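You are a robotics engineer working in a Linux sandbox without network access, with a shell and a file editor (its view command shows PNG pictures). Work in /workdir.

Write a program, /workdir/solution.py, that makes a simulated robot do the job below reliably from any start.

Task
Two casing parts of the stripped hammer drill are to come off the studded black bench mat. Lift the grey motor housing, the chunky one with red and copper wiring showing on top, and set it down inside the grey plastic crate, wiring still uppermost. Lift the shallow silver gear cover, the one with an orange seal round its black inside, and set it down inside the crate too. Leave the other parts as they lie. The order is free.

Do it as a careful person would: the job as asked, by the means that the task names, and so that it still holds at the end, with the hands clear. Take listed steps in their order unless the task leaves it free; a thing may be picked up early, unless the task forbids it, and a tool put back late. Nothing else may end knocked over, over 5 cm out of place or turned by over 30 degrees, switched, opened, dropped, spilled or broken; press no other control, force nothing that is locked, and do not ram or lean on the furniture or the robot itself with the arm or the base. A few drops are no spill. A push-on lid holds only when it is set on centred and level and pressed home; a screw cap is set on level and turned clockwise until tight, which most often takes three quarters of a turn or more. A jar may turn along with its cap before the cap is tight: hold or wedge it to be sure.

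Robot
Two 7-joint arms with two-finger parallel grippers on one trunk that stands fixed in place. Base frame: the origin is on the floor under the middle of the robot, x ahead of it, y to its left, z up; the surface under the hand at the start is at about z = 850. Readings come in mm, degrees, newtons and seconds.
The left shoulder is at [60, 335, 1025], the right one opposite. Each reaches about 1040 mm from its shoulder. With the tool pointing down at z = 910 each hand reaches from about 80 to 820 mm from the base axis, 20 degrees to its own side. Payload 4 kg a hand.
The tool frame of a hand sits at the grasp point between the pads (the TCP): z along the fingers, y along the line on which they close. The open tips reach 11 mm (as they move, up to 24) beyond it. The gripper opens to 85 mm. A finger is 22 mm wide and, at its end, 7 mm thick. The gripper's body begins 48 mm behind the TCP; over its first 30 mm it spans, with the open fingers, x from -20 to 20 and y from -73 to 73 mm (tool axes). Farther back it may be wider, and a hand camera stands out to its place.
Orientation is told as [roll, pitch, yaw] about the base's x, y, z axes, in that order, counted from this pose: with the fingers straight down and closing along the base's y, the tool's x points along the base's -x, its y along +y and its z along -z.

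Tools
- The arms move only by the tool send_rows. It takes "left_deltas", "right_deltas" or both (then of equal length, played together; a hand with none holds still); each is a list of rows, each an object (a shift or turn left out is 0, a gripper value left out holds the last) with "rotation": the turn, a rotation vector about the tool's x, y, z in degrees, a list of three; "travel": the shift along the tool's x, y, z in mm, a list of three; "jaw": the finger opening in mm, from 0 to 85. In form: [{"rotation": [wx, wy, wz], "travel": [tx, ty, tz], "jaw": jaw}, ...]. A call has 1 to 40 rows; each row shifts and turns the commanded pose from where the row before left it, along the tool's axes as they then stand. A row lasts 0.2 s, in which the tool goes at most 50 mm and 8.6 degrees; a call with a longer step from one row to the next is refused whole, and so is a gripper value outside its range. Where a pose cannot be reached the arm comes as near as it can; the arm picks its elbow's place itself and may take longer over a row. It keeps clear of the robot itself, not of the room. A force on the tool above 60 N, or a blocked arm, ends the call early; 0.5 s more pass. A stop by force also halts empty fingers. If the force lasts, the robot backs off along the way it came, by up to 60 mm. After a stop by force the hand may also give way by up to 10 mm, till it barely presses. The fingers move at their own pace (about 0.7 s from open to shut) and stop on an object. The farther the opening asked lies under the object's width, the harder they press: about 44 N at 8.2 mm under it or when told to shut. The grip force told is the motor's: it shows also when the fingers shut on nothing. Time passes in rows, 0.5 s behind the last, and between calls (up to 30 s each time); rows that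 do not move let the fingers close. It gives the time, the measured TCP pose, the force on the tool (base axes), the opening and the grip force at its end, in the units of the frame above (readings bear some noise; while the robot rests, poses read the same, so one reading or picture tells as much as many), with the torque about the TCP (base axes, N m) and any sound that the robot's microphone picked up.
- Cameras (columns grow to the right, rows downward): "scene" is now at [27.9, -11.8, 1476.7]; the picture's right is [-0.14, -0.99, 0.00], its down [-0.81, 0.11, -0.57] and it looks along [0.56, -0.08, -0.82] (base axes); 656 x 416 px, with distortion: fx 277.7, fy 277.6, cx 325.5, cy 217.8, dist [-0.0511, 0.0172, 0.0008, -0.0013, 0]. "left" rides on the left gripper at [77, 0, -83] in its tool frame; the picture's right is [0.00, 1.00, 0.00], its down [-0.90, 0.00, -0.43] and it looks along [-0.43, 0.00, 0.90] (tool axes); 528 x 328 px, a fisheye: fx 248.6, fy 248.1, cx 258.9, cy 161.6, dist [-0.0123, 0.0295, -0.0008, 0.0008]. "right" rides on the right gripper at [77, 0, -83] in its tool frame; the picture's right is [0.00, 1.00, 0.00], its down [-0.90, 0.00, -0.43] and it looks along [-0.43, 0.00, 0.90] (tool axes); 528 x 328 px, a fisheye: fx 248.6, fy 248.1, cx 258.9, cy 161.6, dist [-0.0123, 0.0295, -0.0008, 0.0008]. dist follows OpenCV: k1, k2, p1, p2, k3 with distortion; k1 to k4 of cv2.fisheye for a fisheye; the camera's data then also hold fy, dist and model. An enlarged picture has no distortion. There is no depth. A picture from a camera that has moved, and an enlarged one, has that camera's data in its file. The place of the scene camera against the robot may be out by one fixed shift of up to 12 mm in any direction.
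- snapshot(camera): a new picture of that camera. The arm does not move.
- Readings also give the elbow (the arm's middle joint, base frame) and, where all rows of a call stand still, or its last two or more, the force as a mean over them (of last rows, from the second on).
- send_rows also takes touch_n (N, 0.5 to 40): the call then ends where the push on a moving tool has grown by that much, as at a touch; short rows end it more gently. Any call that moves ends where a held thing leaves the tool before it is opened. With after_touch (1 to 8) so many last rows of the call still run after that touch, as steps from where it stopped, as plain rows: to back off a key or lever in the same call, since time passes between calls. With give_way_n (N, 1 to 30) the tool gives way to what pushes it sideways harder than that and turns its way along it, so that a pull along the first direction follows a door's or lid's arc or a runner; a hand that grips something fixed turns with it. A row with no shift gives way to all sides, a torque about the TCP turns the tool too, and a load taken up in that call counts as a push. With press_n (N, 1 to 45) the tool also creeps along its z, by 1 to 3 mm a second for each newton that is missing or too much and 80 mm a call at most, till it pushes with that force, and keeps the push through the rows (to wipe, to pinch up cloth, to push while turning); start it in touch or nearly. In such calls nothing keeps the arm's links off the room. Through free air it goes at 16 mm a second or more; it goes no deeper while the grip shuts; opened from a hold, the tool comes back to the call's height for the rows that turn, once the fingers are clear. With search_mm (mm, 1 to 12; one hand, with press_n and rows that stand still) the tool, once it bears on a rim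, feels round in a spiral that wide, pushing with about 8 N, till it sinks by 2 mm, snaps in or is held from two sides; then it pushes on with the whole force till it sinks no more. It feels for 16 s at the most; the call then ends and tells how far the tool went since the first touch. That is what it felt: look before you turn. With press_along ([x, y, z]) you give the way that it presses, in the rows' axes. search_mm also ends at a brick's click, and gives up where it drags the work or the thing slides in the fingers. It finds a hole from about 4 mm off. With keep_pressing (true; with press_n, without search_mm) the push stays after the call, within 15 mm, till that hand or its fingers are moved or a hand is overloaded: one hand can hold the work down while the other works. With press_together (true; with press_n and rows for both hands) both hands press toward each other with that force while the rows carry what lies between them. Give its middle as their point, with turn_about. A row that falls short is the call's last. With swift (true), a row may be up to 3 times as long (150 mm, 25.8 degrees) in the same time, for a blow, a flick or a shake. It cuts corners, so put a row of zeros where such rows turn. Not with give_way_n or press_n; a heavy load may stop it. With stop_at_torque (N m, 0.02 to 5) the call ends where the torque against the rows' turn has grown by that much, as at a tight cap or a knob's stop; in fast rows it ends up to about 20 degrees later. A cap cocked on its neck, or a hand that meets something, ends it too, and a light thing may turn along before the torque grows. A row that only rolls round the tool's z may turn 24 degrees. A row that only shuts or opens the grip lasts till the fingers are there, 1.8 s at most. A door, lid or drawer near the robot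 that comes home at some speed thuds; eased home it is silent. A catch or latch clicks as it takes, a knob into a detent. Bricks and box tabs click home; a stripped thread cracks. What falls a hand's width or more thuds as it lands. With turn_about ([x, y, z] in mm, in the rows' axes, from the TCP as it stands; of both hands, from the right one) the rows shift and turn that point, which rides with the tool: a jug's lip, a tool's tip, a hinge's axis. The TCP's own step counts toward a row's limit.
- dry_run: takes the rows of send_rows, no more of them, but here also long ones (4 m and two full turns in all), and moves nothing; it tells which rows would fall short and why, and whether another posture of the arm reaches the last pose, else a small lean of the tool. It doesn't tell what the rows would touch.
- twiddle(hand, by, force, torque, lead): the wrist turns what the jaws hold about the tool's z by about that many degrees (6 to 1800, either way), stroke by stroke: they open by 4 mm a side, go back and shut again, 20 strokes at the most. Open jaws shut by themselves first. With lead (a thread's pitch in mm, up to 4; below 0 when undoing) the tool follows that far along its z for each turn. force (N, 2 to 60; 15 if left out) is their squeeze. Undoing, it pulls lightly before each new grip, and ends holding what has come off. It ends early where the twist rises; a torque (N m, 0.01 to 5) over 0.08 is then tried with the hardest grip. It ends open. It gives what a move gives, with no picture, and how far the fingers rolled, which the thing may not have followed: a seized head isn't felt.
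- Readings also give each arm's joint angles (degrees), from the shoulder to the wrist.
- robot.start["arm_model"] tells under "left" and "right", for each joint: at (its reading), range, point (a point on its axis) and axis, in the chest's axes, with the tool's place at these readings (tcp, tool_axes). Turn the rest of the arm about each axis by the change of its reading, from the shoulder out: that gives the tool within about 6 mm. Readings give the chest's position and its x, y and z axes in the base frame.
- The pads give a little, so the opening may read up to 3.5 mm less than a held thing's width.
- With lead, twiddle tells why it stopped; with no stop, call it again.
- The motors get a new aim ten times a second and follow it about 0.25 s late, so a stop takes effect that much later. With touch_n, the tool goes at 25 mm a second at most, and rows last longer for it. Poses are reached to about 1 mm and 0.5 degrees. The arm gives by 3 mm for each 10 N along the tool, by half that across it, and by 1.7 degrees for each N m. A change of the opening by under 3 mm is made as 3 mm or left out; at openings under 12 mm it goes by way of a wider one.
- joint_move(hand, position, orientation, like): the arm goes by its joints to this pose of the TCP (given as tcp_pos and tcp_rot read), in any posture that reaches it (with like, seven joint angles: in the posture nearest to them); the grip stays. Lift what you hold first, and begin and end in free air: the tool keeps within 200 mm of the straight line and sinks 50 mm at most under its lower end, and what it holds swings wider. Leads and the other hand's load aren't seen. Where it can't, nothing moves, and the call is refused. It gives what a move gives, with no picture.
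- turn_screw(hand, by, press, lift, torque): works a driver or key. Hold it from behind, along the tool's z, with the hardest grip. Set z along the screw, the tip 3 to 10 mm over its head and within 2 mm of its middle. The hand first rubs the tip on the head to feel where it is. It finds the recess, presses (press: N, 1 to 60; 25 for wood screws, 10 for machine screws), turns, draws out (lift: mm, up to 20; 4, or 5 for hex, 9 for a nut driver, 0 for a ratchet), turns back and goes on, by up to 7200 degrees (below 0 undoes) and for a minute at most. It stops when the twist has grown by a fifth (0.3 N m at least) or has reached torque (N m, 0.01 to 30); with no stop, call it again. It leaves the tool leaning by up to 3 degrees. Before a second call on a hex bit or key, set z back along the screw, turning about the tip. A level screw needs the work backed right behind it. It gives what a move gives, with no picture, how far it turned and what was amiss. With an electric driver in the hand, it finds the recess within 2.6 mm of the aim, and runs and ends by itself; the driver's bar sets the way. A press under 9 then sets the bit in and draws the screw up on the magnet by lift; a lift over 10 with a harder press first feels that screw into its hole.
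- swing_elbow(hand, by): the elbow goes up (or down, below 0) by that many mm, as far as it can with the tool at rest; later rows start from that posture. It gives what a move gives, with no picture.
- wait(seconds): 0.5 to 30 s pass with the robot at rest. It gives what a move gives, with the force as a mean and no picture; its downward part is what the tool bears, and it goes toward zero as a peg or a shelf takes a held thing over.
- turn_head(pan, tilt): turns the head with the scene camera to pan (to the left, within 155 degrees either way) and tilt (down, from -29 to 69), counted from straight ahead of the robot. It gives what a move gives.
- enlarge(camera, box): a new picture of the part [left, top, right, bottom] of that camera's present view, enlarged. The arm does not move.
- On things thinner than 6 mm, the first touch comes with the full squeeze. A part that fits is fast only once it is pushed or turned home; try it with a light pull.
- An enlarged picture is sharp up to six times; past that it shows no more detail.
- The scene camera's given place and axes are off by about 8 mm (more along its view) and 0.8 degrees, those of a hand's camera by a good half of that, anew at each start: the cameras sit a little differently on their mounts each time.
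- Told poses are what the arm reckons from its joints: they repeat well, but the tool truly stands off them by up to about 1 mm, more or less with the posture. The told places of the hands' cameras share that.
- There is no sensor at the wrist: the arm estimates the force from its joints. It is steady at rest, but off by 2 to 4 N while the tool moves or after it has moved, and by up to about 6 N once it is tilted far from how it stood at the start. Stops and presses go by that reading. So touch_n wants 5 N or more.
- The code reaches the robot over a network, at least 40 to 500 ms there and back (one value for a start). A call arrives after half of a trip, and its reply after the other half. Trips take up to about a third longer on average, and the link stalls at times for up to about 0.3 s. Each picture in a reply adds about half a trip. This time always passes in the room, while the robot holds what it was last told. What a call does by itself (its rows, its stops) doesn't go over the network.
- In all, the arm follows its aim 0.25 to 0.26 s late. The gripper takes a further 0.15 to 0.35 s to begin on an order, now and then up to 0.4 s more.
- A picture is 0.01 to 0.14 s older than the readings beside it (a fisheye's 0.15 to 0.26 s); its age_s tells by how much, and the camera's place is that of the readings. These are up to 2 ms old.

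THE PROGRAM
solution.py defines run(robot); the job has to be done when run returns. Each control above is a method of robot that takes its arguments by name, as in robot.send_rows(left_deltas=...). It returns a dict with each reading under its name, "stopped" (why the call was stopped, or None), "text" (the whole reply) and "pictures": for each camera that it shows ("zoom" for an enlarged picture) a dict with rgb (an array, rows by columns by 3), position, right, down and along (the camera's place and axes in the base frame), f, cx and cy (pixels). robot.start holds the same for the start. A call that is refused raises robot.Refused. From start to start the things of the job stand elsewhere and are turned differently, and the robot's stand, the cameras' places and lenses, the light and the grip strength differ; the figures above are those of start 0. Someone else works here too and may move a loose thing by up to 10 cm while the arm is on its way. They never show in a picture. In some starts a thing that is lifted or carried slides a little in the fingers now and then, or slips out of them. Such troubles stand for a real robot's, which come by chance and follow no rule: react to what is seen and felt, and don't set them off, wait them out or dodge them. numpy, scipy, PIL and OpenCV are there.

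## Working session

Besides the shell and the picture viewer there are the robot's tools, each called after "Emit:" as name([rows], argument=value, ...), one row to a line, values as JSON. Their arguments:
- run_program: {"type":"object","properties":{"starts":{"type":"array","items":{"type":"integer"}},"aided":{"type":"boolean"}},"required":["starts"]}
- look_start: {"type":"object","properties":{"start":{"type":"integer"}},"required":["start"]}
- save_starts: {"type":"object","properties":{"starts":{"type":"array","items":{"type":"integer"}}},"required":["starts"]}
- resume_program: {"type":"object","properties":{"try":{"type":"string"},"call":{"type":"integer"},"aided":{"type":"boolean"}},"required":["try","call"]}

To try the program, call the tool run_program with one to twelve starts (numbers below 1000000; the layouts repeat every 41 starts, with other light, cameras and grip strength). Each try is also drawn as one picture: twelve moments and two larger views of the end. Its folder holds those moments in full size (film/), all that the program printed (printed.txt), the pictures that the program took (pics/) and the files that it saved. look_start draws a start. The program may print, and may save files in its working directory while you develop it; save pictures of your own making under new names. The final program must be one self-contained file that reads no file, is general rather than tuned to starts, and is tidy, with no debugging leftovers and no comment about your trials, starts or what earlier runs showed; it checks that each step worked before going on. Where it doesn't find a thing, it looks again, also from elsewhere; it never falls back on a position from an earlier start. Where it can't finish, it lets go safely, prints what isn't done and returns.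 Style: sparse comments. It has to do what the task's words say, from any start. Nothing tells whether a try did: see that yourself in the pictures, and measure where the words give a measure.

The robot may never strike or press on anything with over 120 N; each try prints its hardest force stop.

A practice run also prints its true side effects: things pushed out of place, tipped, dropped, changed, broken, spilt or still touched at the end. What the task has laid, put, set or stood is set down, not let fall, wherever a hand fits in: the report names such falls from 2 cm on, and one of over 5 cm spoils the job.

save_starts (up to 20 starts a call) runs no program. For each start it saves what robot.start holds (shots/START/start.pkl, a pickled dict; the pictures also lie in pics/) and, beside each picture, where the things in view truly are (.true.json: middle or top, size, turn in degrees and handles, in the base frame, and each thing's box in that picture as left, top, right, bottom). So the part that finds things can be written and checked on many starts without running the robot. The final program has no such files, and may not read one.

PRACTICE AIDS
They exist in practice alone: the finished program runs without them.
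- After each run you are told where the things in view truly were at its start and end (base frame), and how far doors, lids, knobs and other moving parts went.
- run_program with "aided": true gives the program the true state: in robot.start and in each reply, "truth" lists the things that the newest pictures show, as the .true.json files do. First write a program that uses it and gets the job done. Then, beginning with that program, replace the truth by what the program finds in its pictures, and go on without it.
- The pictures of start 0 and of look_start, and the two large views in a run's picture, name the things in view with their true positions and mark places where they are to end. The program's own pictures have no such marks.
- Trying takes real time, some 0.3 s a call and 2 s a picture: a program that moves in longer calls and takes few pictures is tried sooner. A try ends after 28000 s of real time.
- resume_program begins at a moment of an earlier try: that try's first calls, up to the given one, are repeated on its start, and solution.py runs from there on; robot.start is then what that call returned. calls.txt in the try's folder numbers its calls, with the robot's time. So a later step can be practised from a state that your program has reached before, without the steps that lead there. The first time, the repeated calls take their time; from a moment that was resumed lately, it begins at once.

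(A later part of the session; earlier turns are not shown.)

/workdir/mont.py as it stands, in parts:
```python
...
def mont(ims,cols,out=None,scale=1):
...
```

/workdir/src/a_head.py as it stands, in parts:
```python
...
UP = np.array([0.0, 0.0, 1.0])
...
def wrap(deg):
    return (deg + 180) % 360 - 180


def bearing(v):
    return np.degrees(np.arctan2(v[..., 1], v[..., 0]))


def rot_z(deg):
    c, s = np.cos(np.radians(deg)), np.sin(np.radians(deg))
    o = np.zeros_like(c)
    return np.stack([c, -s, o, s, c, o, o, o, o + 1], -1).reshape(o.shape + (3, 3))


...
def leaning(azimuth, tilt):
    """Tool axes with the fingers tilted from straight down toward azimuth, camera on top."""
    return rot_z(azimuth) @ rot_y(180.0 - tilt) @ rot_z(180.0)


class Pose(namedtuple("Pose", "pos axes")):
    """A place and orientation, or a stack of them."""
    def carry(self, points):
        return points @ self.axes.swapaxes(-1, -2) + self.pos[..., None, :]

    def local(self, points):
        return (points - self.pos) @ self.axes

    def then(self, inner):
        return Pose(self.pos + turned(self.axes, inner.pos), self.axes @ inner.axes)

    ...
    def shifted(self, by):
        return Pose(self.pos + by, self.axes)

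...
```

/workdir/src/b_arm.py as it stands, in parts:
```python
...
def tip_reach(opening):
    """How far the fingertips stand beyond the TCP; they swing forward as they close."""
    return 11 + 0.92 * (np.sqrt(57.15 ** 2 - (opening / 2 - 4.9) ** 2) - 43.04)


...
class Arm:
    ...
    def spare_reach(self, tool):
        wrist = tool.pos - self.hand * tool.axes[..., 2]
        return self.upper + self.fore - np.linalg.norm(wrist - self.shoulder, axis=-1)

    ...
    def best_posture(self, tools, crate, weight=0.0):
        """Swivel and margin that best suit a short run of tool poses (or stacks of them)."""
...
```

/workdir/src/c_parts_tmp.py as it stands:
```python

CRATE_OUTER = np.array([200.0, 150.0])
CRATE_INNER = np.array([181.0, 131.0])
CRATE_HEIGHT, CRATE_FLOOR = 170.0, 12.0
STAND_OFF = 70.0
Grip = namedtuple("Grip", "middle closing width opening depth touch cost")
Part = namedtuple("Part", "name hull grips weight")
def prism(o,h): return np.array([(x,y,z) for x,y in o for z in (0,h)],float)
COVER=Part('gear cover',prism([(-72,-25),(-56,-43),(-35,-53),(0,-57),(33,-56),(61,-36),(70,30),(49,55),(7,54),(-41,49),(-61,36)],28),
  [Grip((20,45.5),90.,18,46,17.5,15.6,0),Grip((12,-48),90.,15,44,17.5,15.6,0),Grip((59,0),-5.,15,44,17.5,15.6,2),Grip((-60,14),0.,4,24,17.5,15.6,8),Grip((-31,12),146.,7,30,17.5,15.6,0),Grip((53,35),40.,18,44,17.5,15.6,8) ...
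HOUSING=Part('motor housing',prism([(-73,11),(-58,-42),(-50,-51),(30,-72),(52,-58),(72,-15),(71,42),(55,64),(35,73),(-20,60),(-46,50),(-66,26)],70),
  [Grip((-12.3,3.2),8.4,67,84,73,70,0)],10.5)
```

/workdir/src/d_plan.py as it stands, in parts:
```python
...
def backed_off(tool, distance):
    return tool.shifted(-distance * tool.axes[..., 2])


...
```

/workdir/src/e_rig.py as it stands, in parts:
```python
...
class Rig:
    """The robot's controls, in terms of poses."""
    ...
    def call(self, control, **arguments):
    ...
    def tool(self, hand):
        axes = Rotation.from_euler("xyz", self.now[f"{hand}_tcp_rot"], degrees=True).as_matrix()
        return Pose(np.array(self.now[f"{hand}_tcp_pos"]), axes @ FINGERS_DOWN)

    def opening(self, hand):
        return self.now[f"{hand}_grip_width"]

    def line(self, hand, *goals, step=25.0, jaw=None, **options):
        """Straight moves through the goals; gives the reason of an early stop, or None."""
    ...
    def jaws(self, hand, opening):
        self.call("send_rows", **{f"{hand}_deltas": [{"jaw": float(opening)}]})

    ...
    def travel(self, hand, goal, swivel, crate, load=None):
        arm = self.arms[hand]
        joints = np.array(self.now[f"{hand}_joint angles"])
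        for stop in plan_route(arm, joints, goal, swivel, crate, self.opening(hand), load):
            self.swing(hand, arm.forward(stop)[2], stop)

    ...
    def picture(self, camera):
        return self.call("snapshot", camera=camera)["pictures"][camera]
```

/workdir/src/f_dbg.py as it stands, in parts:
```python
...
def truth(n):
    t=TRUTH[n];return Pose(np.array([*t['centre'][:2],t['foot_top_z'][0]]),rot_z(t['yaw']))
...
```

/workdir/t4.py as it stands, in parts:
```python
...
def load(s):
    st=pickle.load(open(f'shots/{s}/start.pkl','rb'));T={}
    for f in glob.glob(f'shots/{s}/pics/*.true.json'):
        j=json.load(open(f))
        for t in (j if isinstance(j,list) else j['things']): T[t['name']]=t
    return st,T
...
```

```bash
cd /workdir/src; cat > f_exp.py <<'E'
def plate(E,a,g,t,depth,roll):
    n=rot_z(a)[:,0];ax=leaning(a,t)@rot_z(roll);f=ax[:,2];c=np.cos(np.radians(t))*n+np.sin(np.radians(t))*UP
    w=g*np.cos(np.radians(t));mid=np.array([*E,26.])+g*n-w/2*c+depth*f
    return Pose(mid-tip_reach(w)*f,ax),w+14
def wall(M,a,t,op):
    ax=leaning(a,t);corner=np.array([*M,17.])-3*rot_z(a)[:,0]
    return Pose(corner-ax@[-11,0,tip_reach(6)],ax),op
def run2(robot):
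    rig=Rig(robot)
    for t in robot.start['truth']: TRUTH[t['name']]=t
    h='right';arm=rig.arms[h];N='gear cover';cr=truth('finished-work crate')
    t=rig.tool(h);rig.line(h,t.shifted(max(1170-t.pos[2],1)*UP),step=45)
    def corners(p):
        t=rig.tool(h);w=rig.opening(h)
        return p.local(t.carry(np.array([[0,s*w/2,tip_reach(w)] for s in(1,-1)]))).round(1).tolist(),w
    p=truth(N);reach=float(wrap(bearing(p.pos-arm.shoulder)-p.yaw))
    P=[('top',(22,54.5),-90.,17.5),('bot',(12,-56),90.,15),('right',(66,0),175.,14),('left',(-62,8),0.,4)]
    nm,E,a,g=min(P,key=lambda q:abs(wrap(q[2]-reach)))
    W=[('wtop',(24,38.8),-4.),('wtop',(24,38.8),176.),('wright',(54,-3),84.),('wright',(54,-3),-96.)]
    wn,M,wa=min(W,key=lambda q:abs(wrap(q[2]-reach)))
    tests=[(nm,*plate(E,a,g,40.,8,r)) for r in(90.,)]+[(wn,*wall(M,wa,32.,12))]
    for name,G,op in tests:
        for attempt in range(3):
            p=truth(N);T=p.then(G);sw,m=arm.best_posture([T,backed_off(T,50)],cr,2.5)
            rig.travel(h,backed_off(T,70),sw,cr);c=rig.picture(h)
            rig.line(h,backed_off(T,22),jaw=op,step=15)
            if np.linalg.norm(truth(N).pos-p.pos)<3: break
            print('MOVED');rig.line(h,backed_off(T,80))
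        st=rig.line(h,backed_off(T,-1),step=2,touch_n=6);c0=corners(p)
        if st: rig.line(h,backed_off(rig.tool(h),1.5))
        rig.jaws(h,0);c=rig.picture(h);q=truth(N)
        print(name,'margin',round(float(m)),'touch' if st else '',c0,corners(p),'moved',(q.pos-p.pos).round(),round(float(q.yaw-p.yaw)),TRUTH[N]['tilt'],rig.now[h+'_grip_force'])
        out=[];dist=0;T0=rig.tool(h)
        def rel():
            t=TRUTH[N];T=rig.tool(h)
            o=(round(dist),*T.local(np.array(t['centre'],float)).round().astype(int).tolist(),t['tilt'],rig.opening(h))
            if not out or max(abs(np.array(o[1:])-out[-1][1:]))>1.1: out.append(o)
            return rig.opening(h)>1.5
        rel();rig.line(h,T0.shifted(35*UP),step=8);rig.call('wait',seconds=.5);dist=35;ok=rel()
        a=T0.shifted(np.array([-20.,0,60]));b=a.shifted(np.array([-20.,0,100]))
        for k in range(7):
            if not ok: break
            g=(a,b)[k%2];dist+=np.linalg.norm(g.pos-rig.tool(h).pos);rig.line(h,g,step=20);ok=rel()
            if k==0: rig.picture(h)
        print('  ',round(dist),out)
        if ok: rig.line(h,T0.shifted(20*UP));rig.line(h,T0,step=2,touch_n=6)
        rig.jaws(h,op);rig.line(h,backed_off(rig.tool(h),70));rig.picture(h)
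E
cat a_head.py c_parts_tmp.py b_arm.py d_plan.py e_rig.py f_dbg.py f_exp.py > ../solution.py
```

```text
(no output)
```

Emit:
run_program(starts=[14,2,5,3], aided=true)

```text
start 14: the program ran to its end; ended at 67 s after 37 calls; force stops 0; side effects: none; picture: runs/021_start14/film.png
truly, at the start (base frame, mm): motor housing middle [822.0, 136.0, 894.0], turned -90.0 degrees; parts crate top [390.0, -380.0, 862.0], turned -90.0 degrees; gear cover middle [839.0, -176.0, 865.0], turned 105.0 degrees; finished-work crate middle [390.0, -380.0, 935.0], turned -90.0 degrees; crank gear in the case middle [564.0, 56.0, 917.0], turned to -0.0 degrees (shut 0.0, open 360.0); hammer gear case middle [620.0, -44.0, 894.0], turned -67.0 degrees; press ram middle [690.0, -670.0, 1042.0], slid to 0.0 (shut 0.0, open 32.0); hammer armature middle [646.0, 109.0, 893.0], turned to -0.0 degrees (shut 0.0, open 360.0); hammer plug middle [537.0, 215.0, 866.0], turned -60.0 degrees; face gear middle [405.0, -710.0, 857.0], turned -90.0 degrees; flange screw middle [742.0, -6.0, 856.0], turned 94.0 degrees; nail brush middle [885.0, -540.0, 867.0], turned 0.0 degrees; flange screw middle [767.0, -37.0, 856.0], turned 178.0 degrees; bit case lid middle [919.0, -420.0, 870.0], turned to -0.0 degrees (shut 0.0, open 170.0)
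truly, at the end (base frame, mm): motor housing middle [822.0, 136.0, 894.0], turned -90.0 degrees; parts crate top [390.0, -380.0, 862.0], turned -90.0 degrees; gear cover middle [843.0, -172.0, 865.0], turned 108.0 degrees; wire snap ring middle [719.0, -136.0, 851.0], turned -90.0 degrees; flange screw middle [767.0, -37.0, 856.0], turned 178.0 degrees; flange screw middle [742.0, -6.0, 856.0], turned 94.0 degrees; 160 mm driver bit middle [885.0, 2.0, 853.0], turned 87.0 degrees; motor cover middle [875.0, -13.0, 873.0], turned -90.0 degrees; flange screw middle [791.0, 36.0, 856.0], turned -150.0 degrees; hammer gear case middle [620.0, -44.0, 894.0], turned -67.0 degrees; thin 185 mm driver bit middle [954.0, 29.0, 853.0], turned 111.0 degrees; crank gear in the case middle [564.0, 56.0, 917.0], turned to -0.0 degrees (shut 0.0, open 360.0); hammer armature middle [646.0, 109.0, 893.0], turned to -0.0 degrees (shut 0.0, open 360.0); flat steel drift middle [985.0, 66.0, 853.0], turned -62.0 degrees; 150 mm driver bit middle [948.0, 95.0, 853.0], turned -75.0 degrees; shift lever middle [1072.0, -241.0, 861.0], turned -90.0 degrees
truly, parts that move: crank gear in the case turns from 0 (shut) to 360 (open) degrees: -0 at the start, -0 to -0 on the way, -0 at the end; press ram slides from 0 (shut) to 32 (open) mm: 0 at the start, 0 to 0 on the way, 0 at the end; hammer armature turns from 0 (shut) to 360 (open) degrees: -0 at the start, -0 to -0 on the way, -0 at the end; bit case lid turns from 0 (shut) to 170 (open) degrees: -0 at the start, -0 to -0 on the way, -0 at the end
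top margin 40 touch ([[20.5, 48.5, 6.9], [20.4, 27.3, 24.5]], 27.5) ([[20.9, 46.3, 10.2], [20.9, 31.8, 22.1]], 18.8) moved [1. 0. 0.] -1 0 36.1
   680 [(0, 21, -31, 49, 0, 18.8), (271, 19, -33, 51, 6, 18.5), (680, 18, -34, 52, 9, 18.5)]
wright margin 41 touch ([[47.7, -4.8, 31.3], [60.1, -6.0, 31.4]], 12.5) ([[54.5, -3.8, 32.4], [54.5, -3.8, 32.4]], 0.0) moved [0. 1. 0.] 0 0 26.8
   35 [(0, -8, 54, 39, 0, 0.0), (35, -26, 53, 69, 0, 0.0)]

start 2: the program crashed; ended at 2 s after 2 calls; force stops 0; side effects: none; picture: runs/021_start2/film.png
truly, at the start (base frame, mm): motor housing middle [772.0, 236.0, 894.0], turned -90.0 degrees; parts crate top [409.0, -325.0, 862.0], turned 178.0 degrees; gear cover middle [778.0, -46.0, 865.0], turned -90.0 degrees; hammer cord middle [530.0, 476.0, 862.0]; finished-work crate middle [409.0, -325.0, 935.0], turned 178.0 degrees; cord clamp middle [604.0, 430.0, 853.0], turned -90.0 degrees; hammer plug middle [487.0, 315.0, 866.0], turned -60.0 degrees; small digital scale tare button middle [339.0, 685.0, 759.0], slid to -0.0 (shut 0.0, open 2.0); 27 mm case screw middle [652.0, 395.0, 854.0], turned 81.0 degrees; small digital scale middle [425.0, 740.0, 749.0], turned -90.0 degrees; oval bearing flange middle [689.0, 409.0, 856.0], turned -90.0 degrees; wired suppressor middle [715.0, 445.0, 857.0], turned -90.0 degrees; hammer rear handle middle [778.0, 534.0, 879.0], turned -90.0 degrees; long hex bolt middle [668.0, 333.0, 856.0], turned -116.0 degrees; hammer trigger middle [793.0, 493.0, 883.0], slid to -0.0 (shut 0.0, open 5.0); rubber grommet middle [744.0, 414.0, 857.0], turned -62.0 degrees
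truly, at the end (base frame, mm): motor housing middle [772.0, 236.0, 894.0], turned -90.0 degrees; parts crate top [409.0, -325.0, 862.0], turned 178.0 degrees; gear cover middle [778.0, -46.0, 865.0], turned -90.0 degrees; hammer cord middle [530.0, 476.0, 862.0]; finished-work crate middle [409.0, -325.0, 935.0], turned 178.0 degrees; cord clamp middle [604.0, 430.0, 853.0], turned -90.0 degrees; hammer plug middle [487.0, 315.0, 866.0], turned -60.0 degrees; small digital scale tare button middle [339.0, 685.0, 759.0], slid to -0.0 (shut 0.0, open 2.0); 27 mm case screw middle [652.0, 395.0, 854.0], turned 81.0 degrees; small digital scale middle [425.0, 740.0, 749.0], turned -90.0 degrees; oval bearing flange middle [689.0, 409.0, 856.0], turned -90.0 degrees; wired suppressor middle [715.0, 445.0, 857.0], turned -90.0 degrees; hammer rear handle middle [778.0, 534.0, 879.0], turned -90.0 degrees; long hex bolt middle [668.0, 333.0, 856.0], turned -116.0 degrees; hammer trigger middle [793.0, 493.0, 883.0], slid to -0.0 (shut 0.0, open 5.0); rubber grommet middle [744.0, 414.0, 857.0], turned -62.0 degrees
truly, parts that move: small digital scale tare button slides from 0 (shut) to 2 (open) mm: -0 at the start, -0 to -0 on the way, -0 at the end; hammer trigger slides from 0 (shut) to 5 (open) mm: -0 at the start, -0 to -0 on the way, -0 at the end
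Traceback (most recent call last):
  File "solution.py", line 461, in run
    try: run2(robot)
         ~~~~^^^^^^^
  File "solution.py", line 487, in run2
    rig.travel(h,backed_off(T,70),sw,cr);c=rig.picture(h)
    ~~~~~~~~~~^^^^^^^^^^^^^^^^^^^^^^^^^^
  File "solution.py", line 430, in travel
    self.swing(hand, arm.forward(stop)[2], stop)
    ~~~~~~~~~~^^^^^^^^^^^^^^^^^^^^^^^^^^^^^^^^^^
  File "solution.py", line 421, in swing
    stopped = self.call("joint_move", hand=hand, position=tool.pos.tolist(),
              ~~~~~~~~~^^^^^^^^^^^^^^^^^^^^^^^^^^^^^^^^^^^^^^^^^^^^^^^^^^^^^
  File "solution.py", line 385, in call
    raise Trouble(f"{control} was refused: {why}") from None
<run_path>.Trouble: joint_move was refused: it found no way there; nothing moved

start 5: the program ran to its end; ended at 77 s after 39 calls; force stops 0; side effects: none; picture: runs/021_start5/film.png
truly, at the start (base frame, mm): motor housing middle [872.0, 186.0, 894.0], turned -90.0 degrees; parts crate top [475.0, -437.0, 862.0], turned 177.0 degrees; gear cover middle [906.0, -124.0, 865.0], turned -172.0 degrees; finished-work crate middle [475.0, -437.0, 935.0], turned 177.0 degrees; face gear middle [455.0, -660.0, 857.0], turned -90.0 degrees; hammer cord middle [630.0, 426.0, 862.0]; hammer plug middle [587.0, 266.0, 866.0], turned -60.0 degrees; small digital scale tare button middle [439.0, 635.0, 759.0], slid to -0.0 (shut 0.0, open 2.0); ball bearing started in its seat middle [575.0, -700.0, 872.0], slid to 0.0 (shut 0.0, open 6.0)
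truly, at the end (base frame, mm): motor housing middle [872.0, 186.0, 894.0], turned -90.0 degrees; parts crate top [475.0, -437.0, 862.0], turned 177.0 degrees; gear cover middle [867.0, -106.0, 865.0], turned -160.0 degrees; wire snap ring middle [769.0, -86.0, 851.0], turned -90.0 degrees; concrete chip middle [787.0, -49.0, 851.0], turned -90.0 degrees; flange screw middle [742.0, -1.0, 856.0], turned 115.0 degrees; flange screw middle [817.0, 13.0, 856.0], turned 178.0 degrees; flange screw middle [792.0, 44.0, 856.0], turned 94.0 degrees; 160 mm driver bit middle [935.0, 52.0, 853.0], turned 87.0 degrees; motor cover middle [925.0, 37.0, 873.0], turned -90.0 degrees; flange screw middle [841.0, 86.0, 856.0], turned -150.0 degrees; hammer gear case middle [669.0, 6.0, 894.0], turned -67.0 degrees; bit case lid middle [969.0, -370.0, 870.0], turned to -0.0 degrees (shut 0.0, open 170.0); green bit case middle [970.0, -370.0, 858.0], turned 94.0 degrees; thin 185 mm driver bit middle [1004.0, 79.0, 853.0], turned 111.0 degrees; shift lever middle [1123.0, -191.0, 861.0], turned -90.0 degrees
truly, parts that move: small digital scale tare button slides from 0 (shut) to 2 (open) mm: -0 at the start, -0 to -0 on the way, -0 at the end; ball bearing started in its seat slides from 0 (shut) to 6 (open) mm: 0 at the start, 0 to 0 on the way, 0 at the end; bit case lid turns from 0 (shut) to 170 (open) degrees: -0 at the start, -0 to -0 on the way, -0 at the end; crank gear in the case turns from 0 (shut) to 360 (open) degrees: -0 at the start, -0 to -0 on the way, -0 at the end; hammer armature turns from 0 (shut) to 360 (open) degrees: -0 at the start, -0.1 to -0 on the way, -0.1 at the end
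MOVED
right margin 44 touch ([[73.4, 0.6, 26.7], [54.7, 2.3, 42.3]], 24.4) ([[65.6, 0.5, 34.0], [65.6, 0.5, 34.0]], 0.0) moved [0. 0. 0.] 0 0 25.1
   35 [(0, -6, -38, 80, 0, 0.0), (35, -6, -15, 108, 0, 0.0)]
wtop margin 33  ([[17.3, 44.7, 25.2], [16.5, 33.1, 25.2]], 11.6) ([[17.0, 42.3, 25.2], [16.6, 35.9, 25.2]], 6.4) moved [ 0. -1.  0.] 1 0 33.1
   679 [(0, 6, -39, 40, 0, 6.4), (35, 3, -38, 46, 10, 5.2)]

start 3: the program ran to its end; ended at 65 s after 34 calls; force stops 0; side effects: none; picture: runs/021_start3/film.png
truly, at the start (base frame, mm): motor housing middle [772.0, 186.0, 894.0], turned -90.0 degrees; parts crate top [340.0, -330.0, 862.0], turned -90.0 degrees; gear cover middle [790.0, -147.0, 865.0], turned 29.0 degrees; hammer cord middle [530.0, 426.0, 862.0]; finished-work crate middle [340.0, -330.0, 935.0], turned -90.0 degrees; press ram middle [640.0, -620.0, 1042.0], slid to 0.0 (shut 0.0, open 32.0); cord clamp middle [604.0, 381.0, 853.0], turned -90.0 degrees; 27 mm case screw middle [652.0, 345.0, 854.0], turned 81.0 degrees; wired suppressor middle [715.0, 395.0, 857.0], turned -90.0 degrees; hammer plug middle [487.0, 266.0, 866.0], turned -60.0 degrees; oval bearing flange middle [689.0, 359.0, 856.0], turned -90.0 degrees; small digital scale tare button middle [339.0, 635.0, 759.0], slid to -0.0 (shut 0.0, open 2.0); small digital scale middle [425.0, 690.0, 749.0], turned -90.0 degrees; hammer rear handle middle [778.0, 484.0, 879.0], turned -90.0 degrees; face gear middle [355.0, -660.0, 857.0], turned -90.0 degrees; hammer trigger middle [793.0, 443.0, 883.0], slid to -0.0 (shut 0.0, open 5.0)
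truly, at the end (base frame, mm): motor housing middle [772.0, 186.0, 894.0], turned -90.0 degrees; parts crate top [340.0, -330.0, 862.0], turned -90.0 degrees; gear cover middle [790.0, -139.0, 865.0], turned 33.0 degrees; wire snap ring middle [669.0, -86.0, 851.0], turned -90.0 degrees; flange screw middle [717.0, 13.0, 856.0], turned 178.0 degrees; flange screw middle [642.0, -1.0, 856.0], turned 115.0 degrees; flange screw middle [692.0, 44.0, 856.0], turned 94.0 degrees; 160 mm driver bit middle [835.0, 52.0, 853.0], turned 87.0 degrees; motor cover middle [825.0, 37.0, 873.0], turned -90.0 degrees; flange screw middle [741.0, 86.0, 856.0], turned -150.0 degrees; hammer cord middle [530.0, 426.0, 862.0]; thin 185 mm driver bit middle [904.0, 79.0, 853.0], turned 111.0 degrees; hammer gear case middle [570.0, 6.0, 894.0], turned -67.0 degrees; bit case lid middle [869.0, -370.0, 870.0], turned to -0.0 degrees (shut 0.0, open 170.0); shift lever middle [1023.0, -191.0, 861.0], turned -90.0 degrees; blue screw tray middle [1023.0, -191.0, 865.0], turned -76.0 degrees
truly, parts that move: press ram slides from 0 (shut) to 32 (open) mm: 0 at the start, 0 to 0 on the way, 0 at the end; small digital scale tare button slides from 0 (shut) to 2 (open) mm: -0 at the start, -0 to -0 on the way, -0 at the end; hammer trigger slides from 0 (shut) to 5 (open) mm: -0 at the start, -0 to -0 on the way, -0 at the end; bit case lid turns from 0 (shut) to 170 (open) degrees: -0 at the start, -0 to -0 on the way, -0 at the end; crank gear in the case turns from 0 (shut) to 360 (open) degrees: -0 at the start, -0 to -0 on the way, -0 at the end
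left margin 48  ([[-60.0, 8.2, 13.1], [-47.1, 8.2, 23.9]], 16.8) ([[-54.9, 7.7, 17.5], [-51.4, 7.7, 20.4]], 4.5) moved [2. 5. 1.] 4 1 31.4
   681 [(0, 4, -44, 61, 1, 4.5), (476, 4, -30, 75, 15, 4.0)]
wtop margin 41  ([[30.3, 31.0, 24.3], [31.2, 42.9, 24.3]], 12.0) ([[31.8, 34.1, 24.0], [32.2, 40.6, 24.0]], 6.5) moved [0. 0. 0.] -1 0 33.9
59.8 send_rows right [786.5, -97.9, 927.6] [-0.1, 32.2, -150.3] F [-1.3, 3.2, -1.2] [-0.11, -0.24, -0.32] w 0.0 26.9 q [14, 48, -1, 64, -12, 37, 23] stopped in row 5 (right hand): the held thing left the tool; the commanded pose is now the measured one 
   35 [(0, -30, 39, 16, 0, 6.5), (35, -48, 38, 44, 0, 0.0)]
```

```bash
cd /workdir; python3 - <<'E'
import pickle,mont,cv2
V=pickle.load(open('views.pkl','rb'))
ims=[v[3]['rgb'][...,::-1].copy() for v in V if v[0]=='right']
mont.mont(ims[:12],4,'v/a.png',0.75)
ims=[]
for s in (14,5,3):
    P=pickle.load(open(f'runs/021_start{s}/pics.pkl','rb'))
    ims+=[p[2]['rgb'][...,::-1].copy() for p in P[:3]]
mont.mont(ims,3,'v/b.png',1)
E
```

```text
(no output)
```

View /workdir/v/a.png

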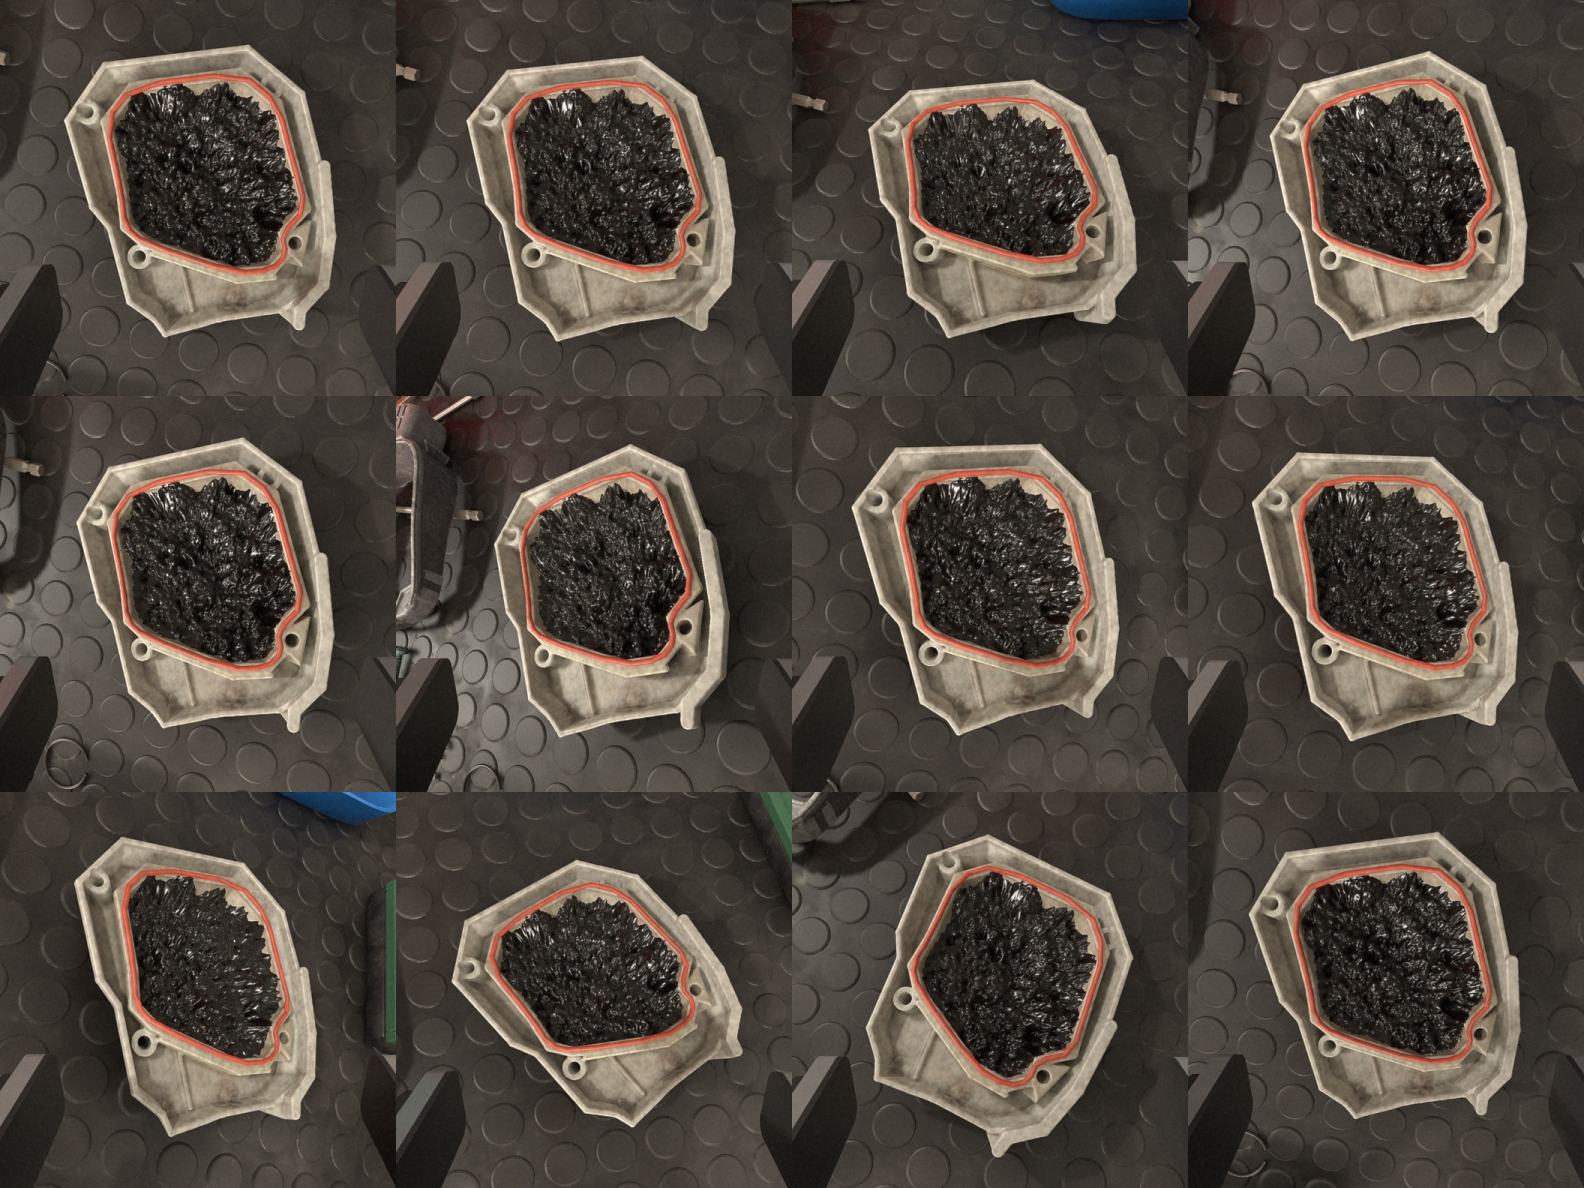

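View /workdir/v/b.png

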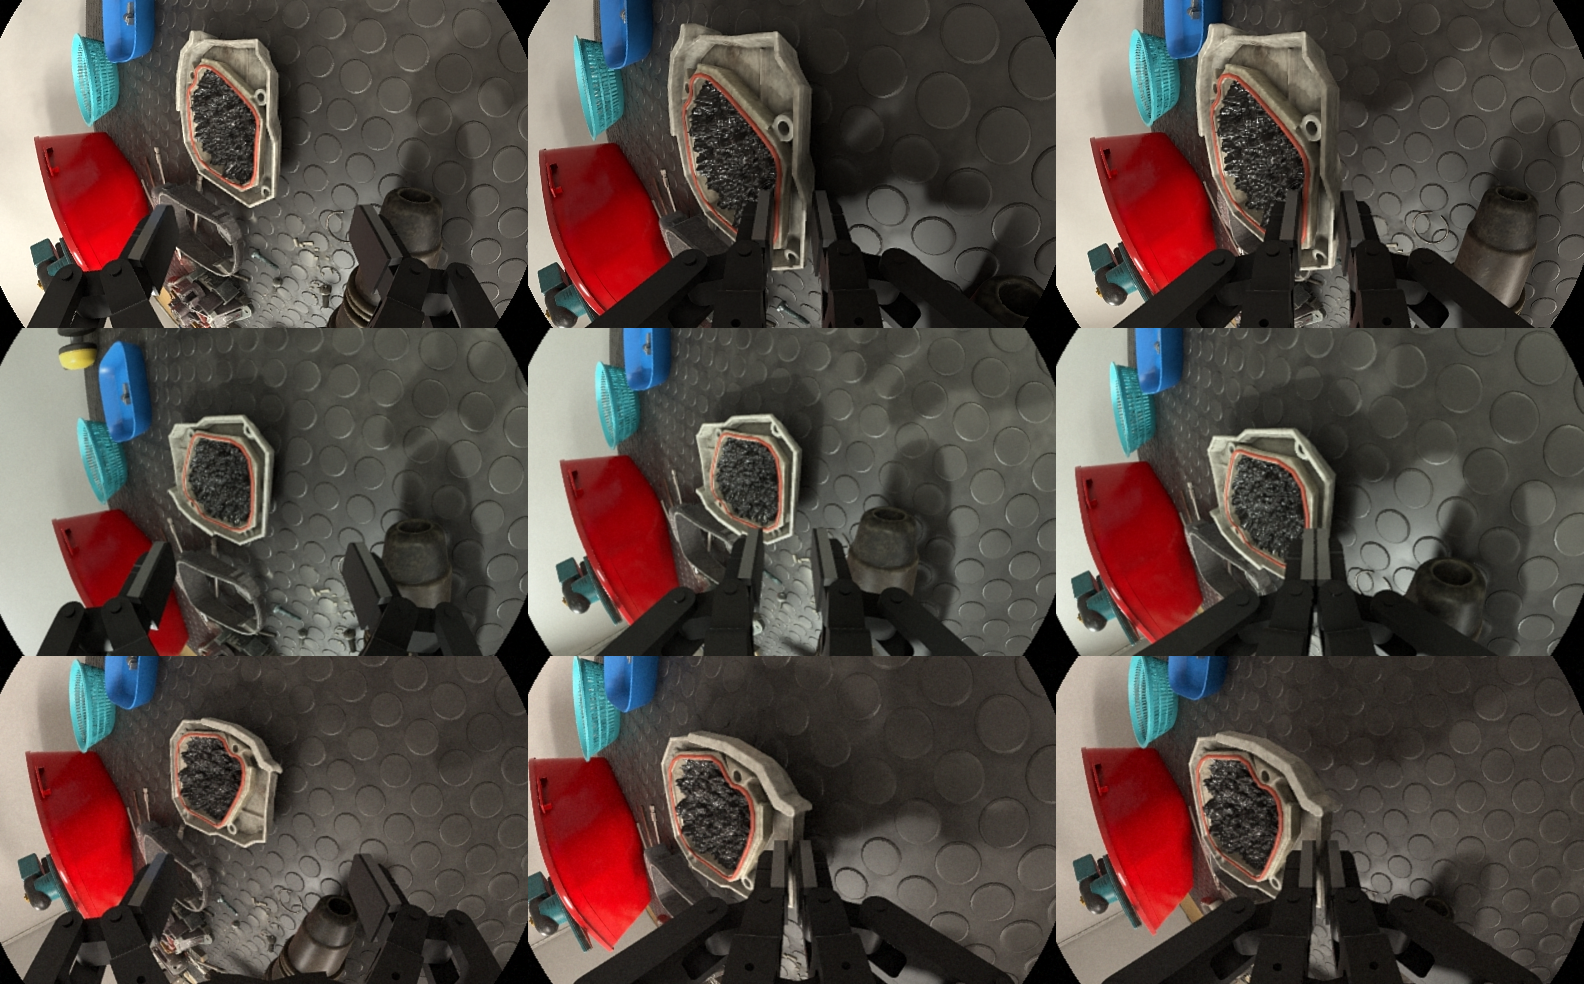

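```bash
cd /workdir/src; cat > f_exp.py <<'E'
def wall(M,a,t,z=17.):
    ax=leaning(a,t);corner=np.array([*M,z])-3*rot_z(a)[:,0]
    return Pose(corner-ax@[-11,0,tip_reach(6)],ax)
def run2(robot):
    rig=Rig(robot)
    for t in robot.start['truth']: TRUTH[t['name']]=t
    h='right';arm=rig.arms[h];N='gear cover';cr=truth('finished-work crate')
    t=rig.tool(h);rig.line(h,t.shifted(max(1170-t.pos[2],1)*UP),step=45)
    def corners(p):
        t=rig.tool(h);w=rig.opening(h)
        return p.local(t.carry(np.array([[-11,s*w/2,tip_reach(w)] for s in(1,-1)]))).round(1).tolist(),w
    def choose(p):
        best=None
        for nm,M,d,skews,cost in(('diag',(-31,12),56.,range(-45,46,5),0),('top',(24,38.8),-4.,[0],12)):
            for side in(0,180):
                for sk in skews:
                    for tilt in range(15,46,3):
                        T=p.then(wall(M,d+side+sk,float(tilt)));run=[T,T.shifted(40*UP)]
                        if min(arm.spare_reach(t) for t in run)<8: continue
                        c=cost+.4*abs(sk)+.8*max(tilt-22,0)
                        if best and c>=best[0]: break
                        sw,m=arm.best_posture(run,cr,2.5)
                        if m>10: best=(c,nm,sk,tilt,T,sw,12 if nm=='top' else max(24,2*np.tan(np.radians(abs(sk)))*12.6+5/np.cos(np.radians(sk))+2))
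        return best[1:]
    for attempt in range(5):
        p=truth(N);nm,sk,tilt,T,sw,op=choose(p)
        rig.travel(h,backed_off(T.shifted(20*UP),50),sw,cr);c=rig.picture(h)
        rig.line(h,T.shifted(20*UP),jaw=op,step=15)
        if np.linalg.norm(truth(N).pos-p.pos)>3: print('MOVED');rig.line(h,backed_off(T.shifted(20*UP),50));continue
        st=rig.line(h,T.shifted(-10*UP),step=2,touch_n=6);c0=corners(p)
        rig.line(h,rig.tool(h).shifted(1.5*UP))
        rig.jaws(h,0);c=rig.picture(h);q=truth(N)
        print(nm,'skew',sk,'tilt',tilt,c0,corners(q),'moved',(q.pos-p.pos).round(),round(float(q.yaw-p.yaw)),TRUTH[N]['tilt'],rig.now[h+'_grip_force'])
        out=[];dist=0;T0=rig.tool(h)
        def rel():
            t=TRUTH[N];T=rig.tool(h)
            o=(round(dist),*T.local(np.array(t['centre'],float)).round().astype(int).tolist(),t['tilt'],rig.opening(h))
            if not out or max(abs(np.array(o[1:])-out[-1][1:]))>1.1: out.append(o)
            return rig.opening(h)>1.5
        rel();rig.line(h,T0.shifted(35*UP),step=8);rig.call('wait',seconds=.5);dist=35;ok=ok0=rel()
        a=T0.shifted(np.array([-20.,0,60]));b=a.shifted(np.array([-40.,0,100]))
        for k in range(11):
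            if not ok: break
            g=(a,b)[k%2];dist+=np.linalg.norm(g.pos-rig.tool(h).pos);rig.line(h,g,step=20);ok=rel()
            if k==0: rig.picture(h)
        print('  ',round(dist),out)
        if ok: rig.line(h,T0.shifted(20*UP));rig.line(h,T0,step=2,touch_n=6)
        rig.jaws(h,op);rig.line(h,backed_off(rig.tool(h).shifted(20*UP),50));rig.picture(h)
        if ok0: break
E
cat a_head.py c_parts_tmp.py b_arm.py d_plan.py e_rig.py f_dbg.py f_exp.py > ../solution.py
```

```text
(no output)
```

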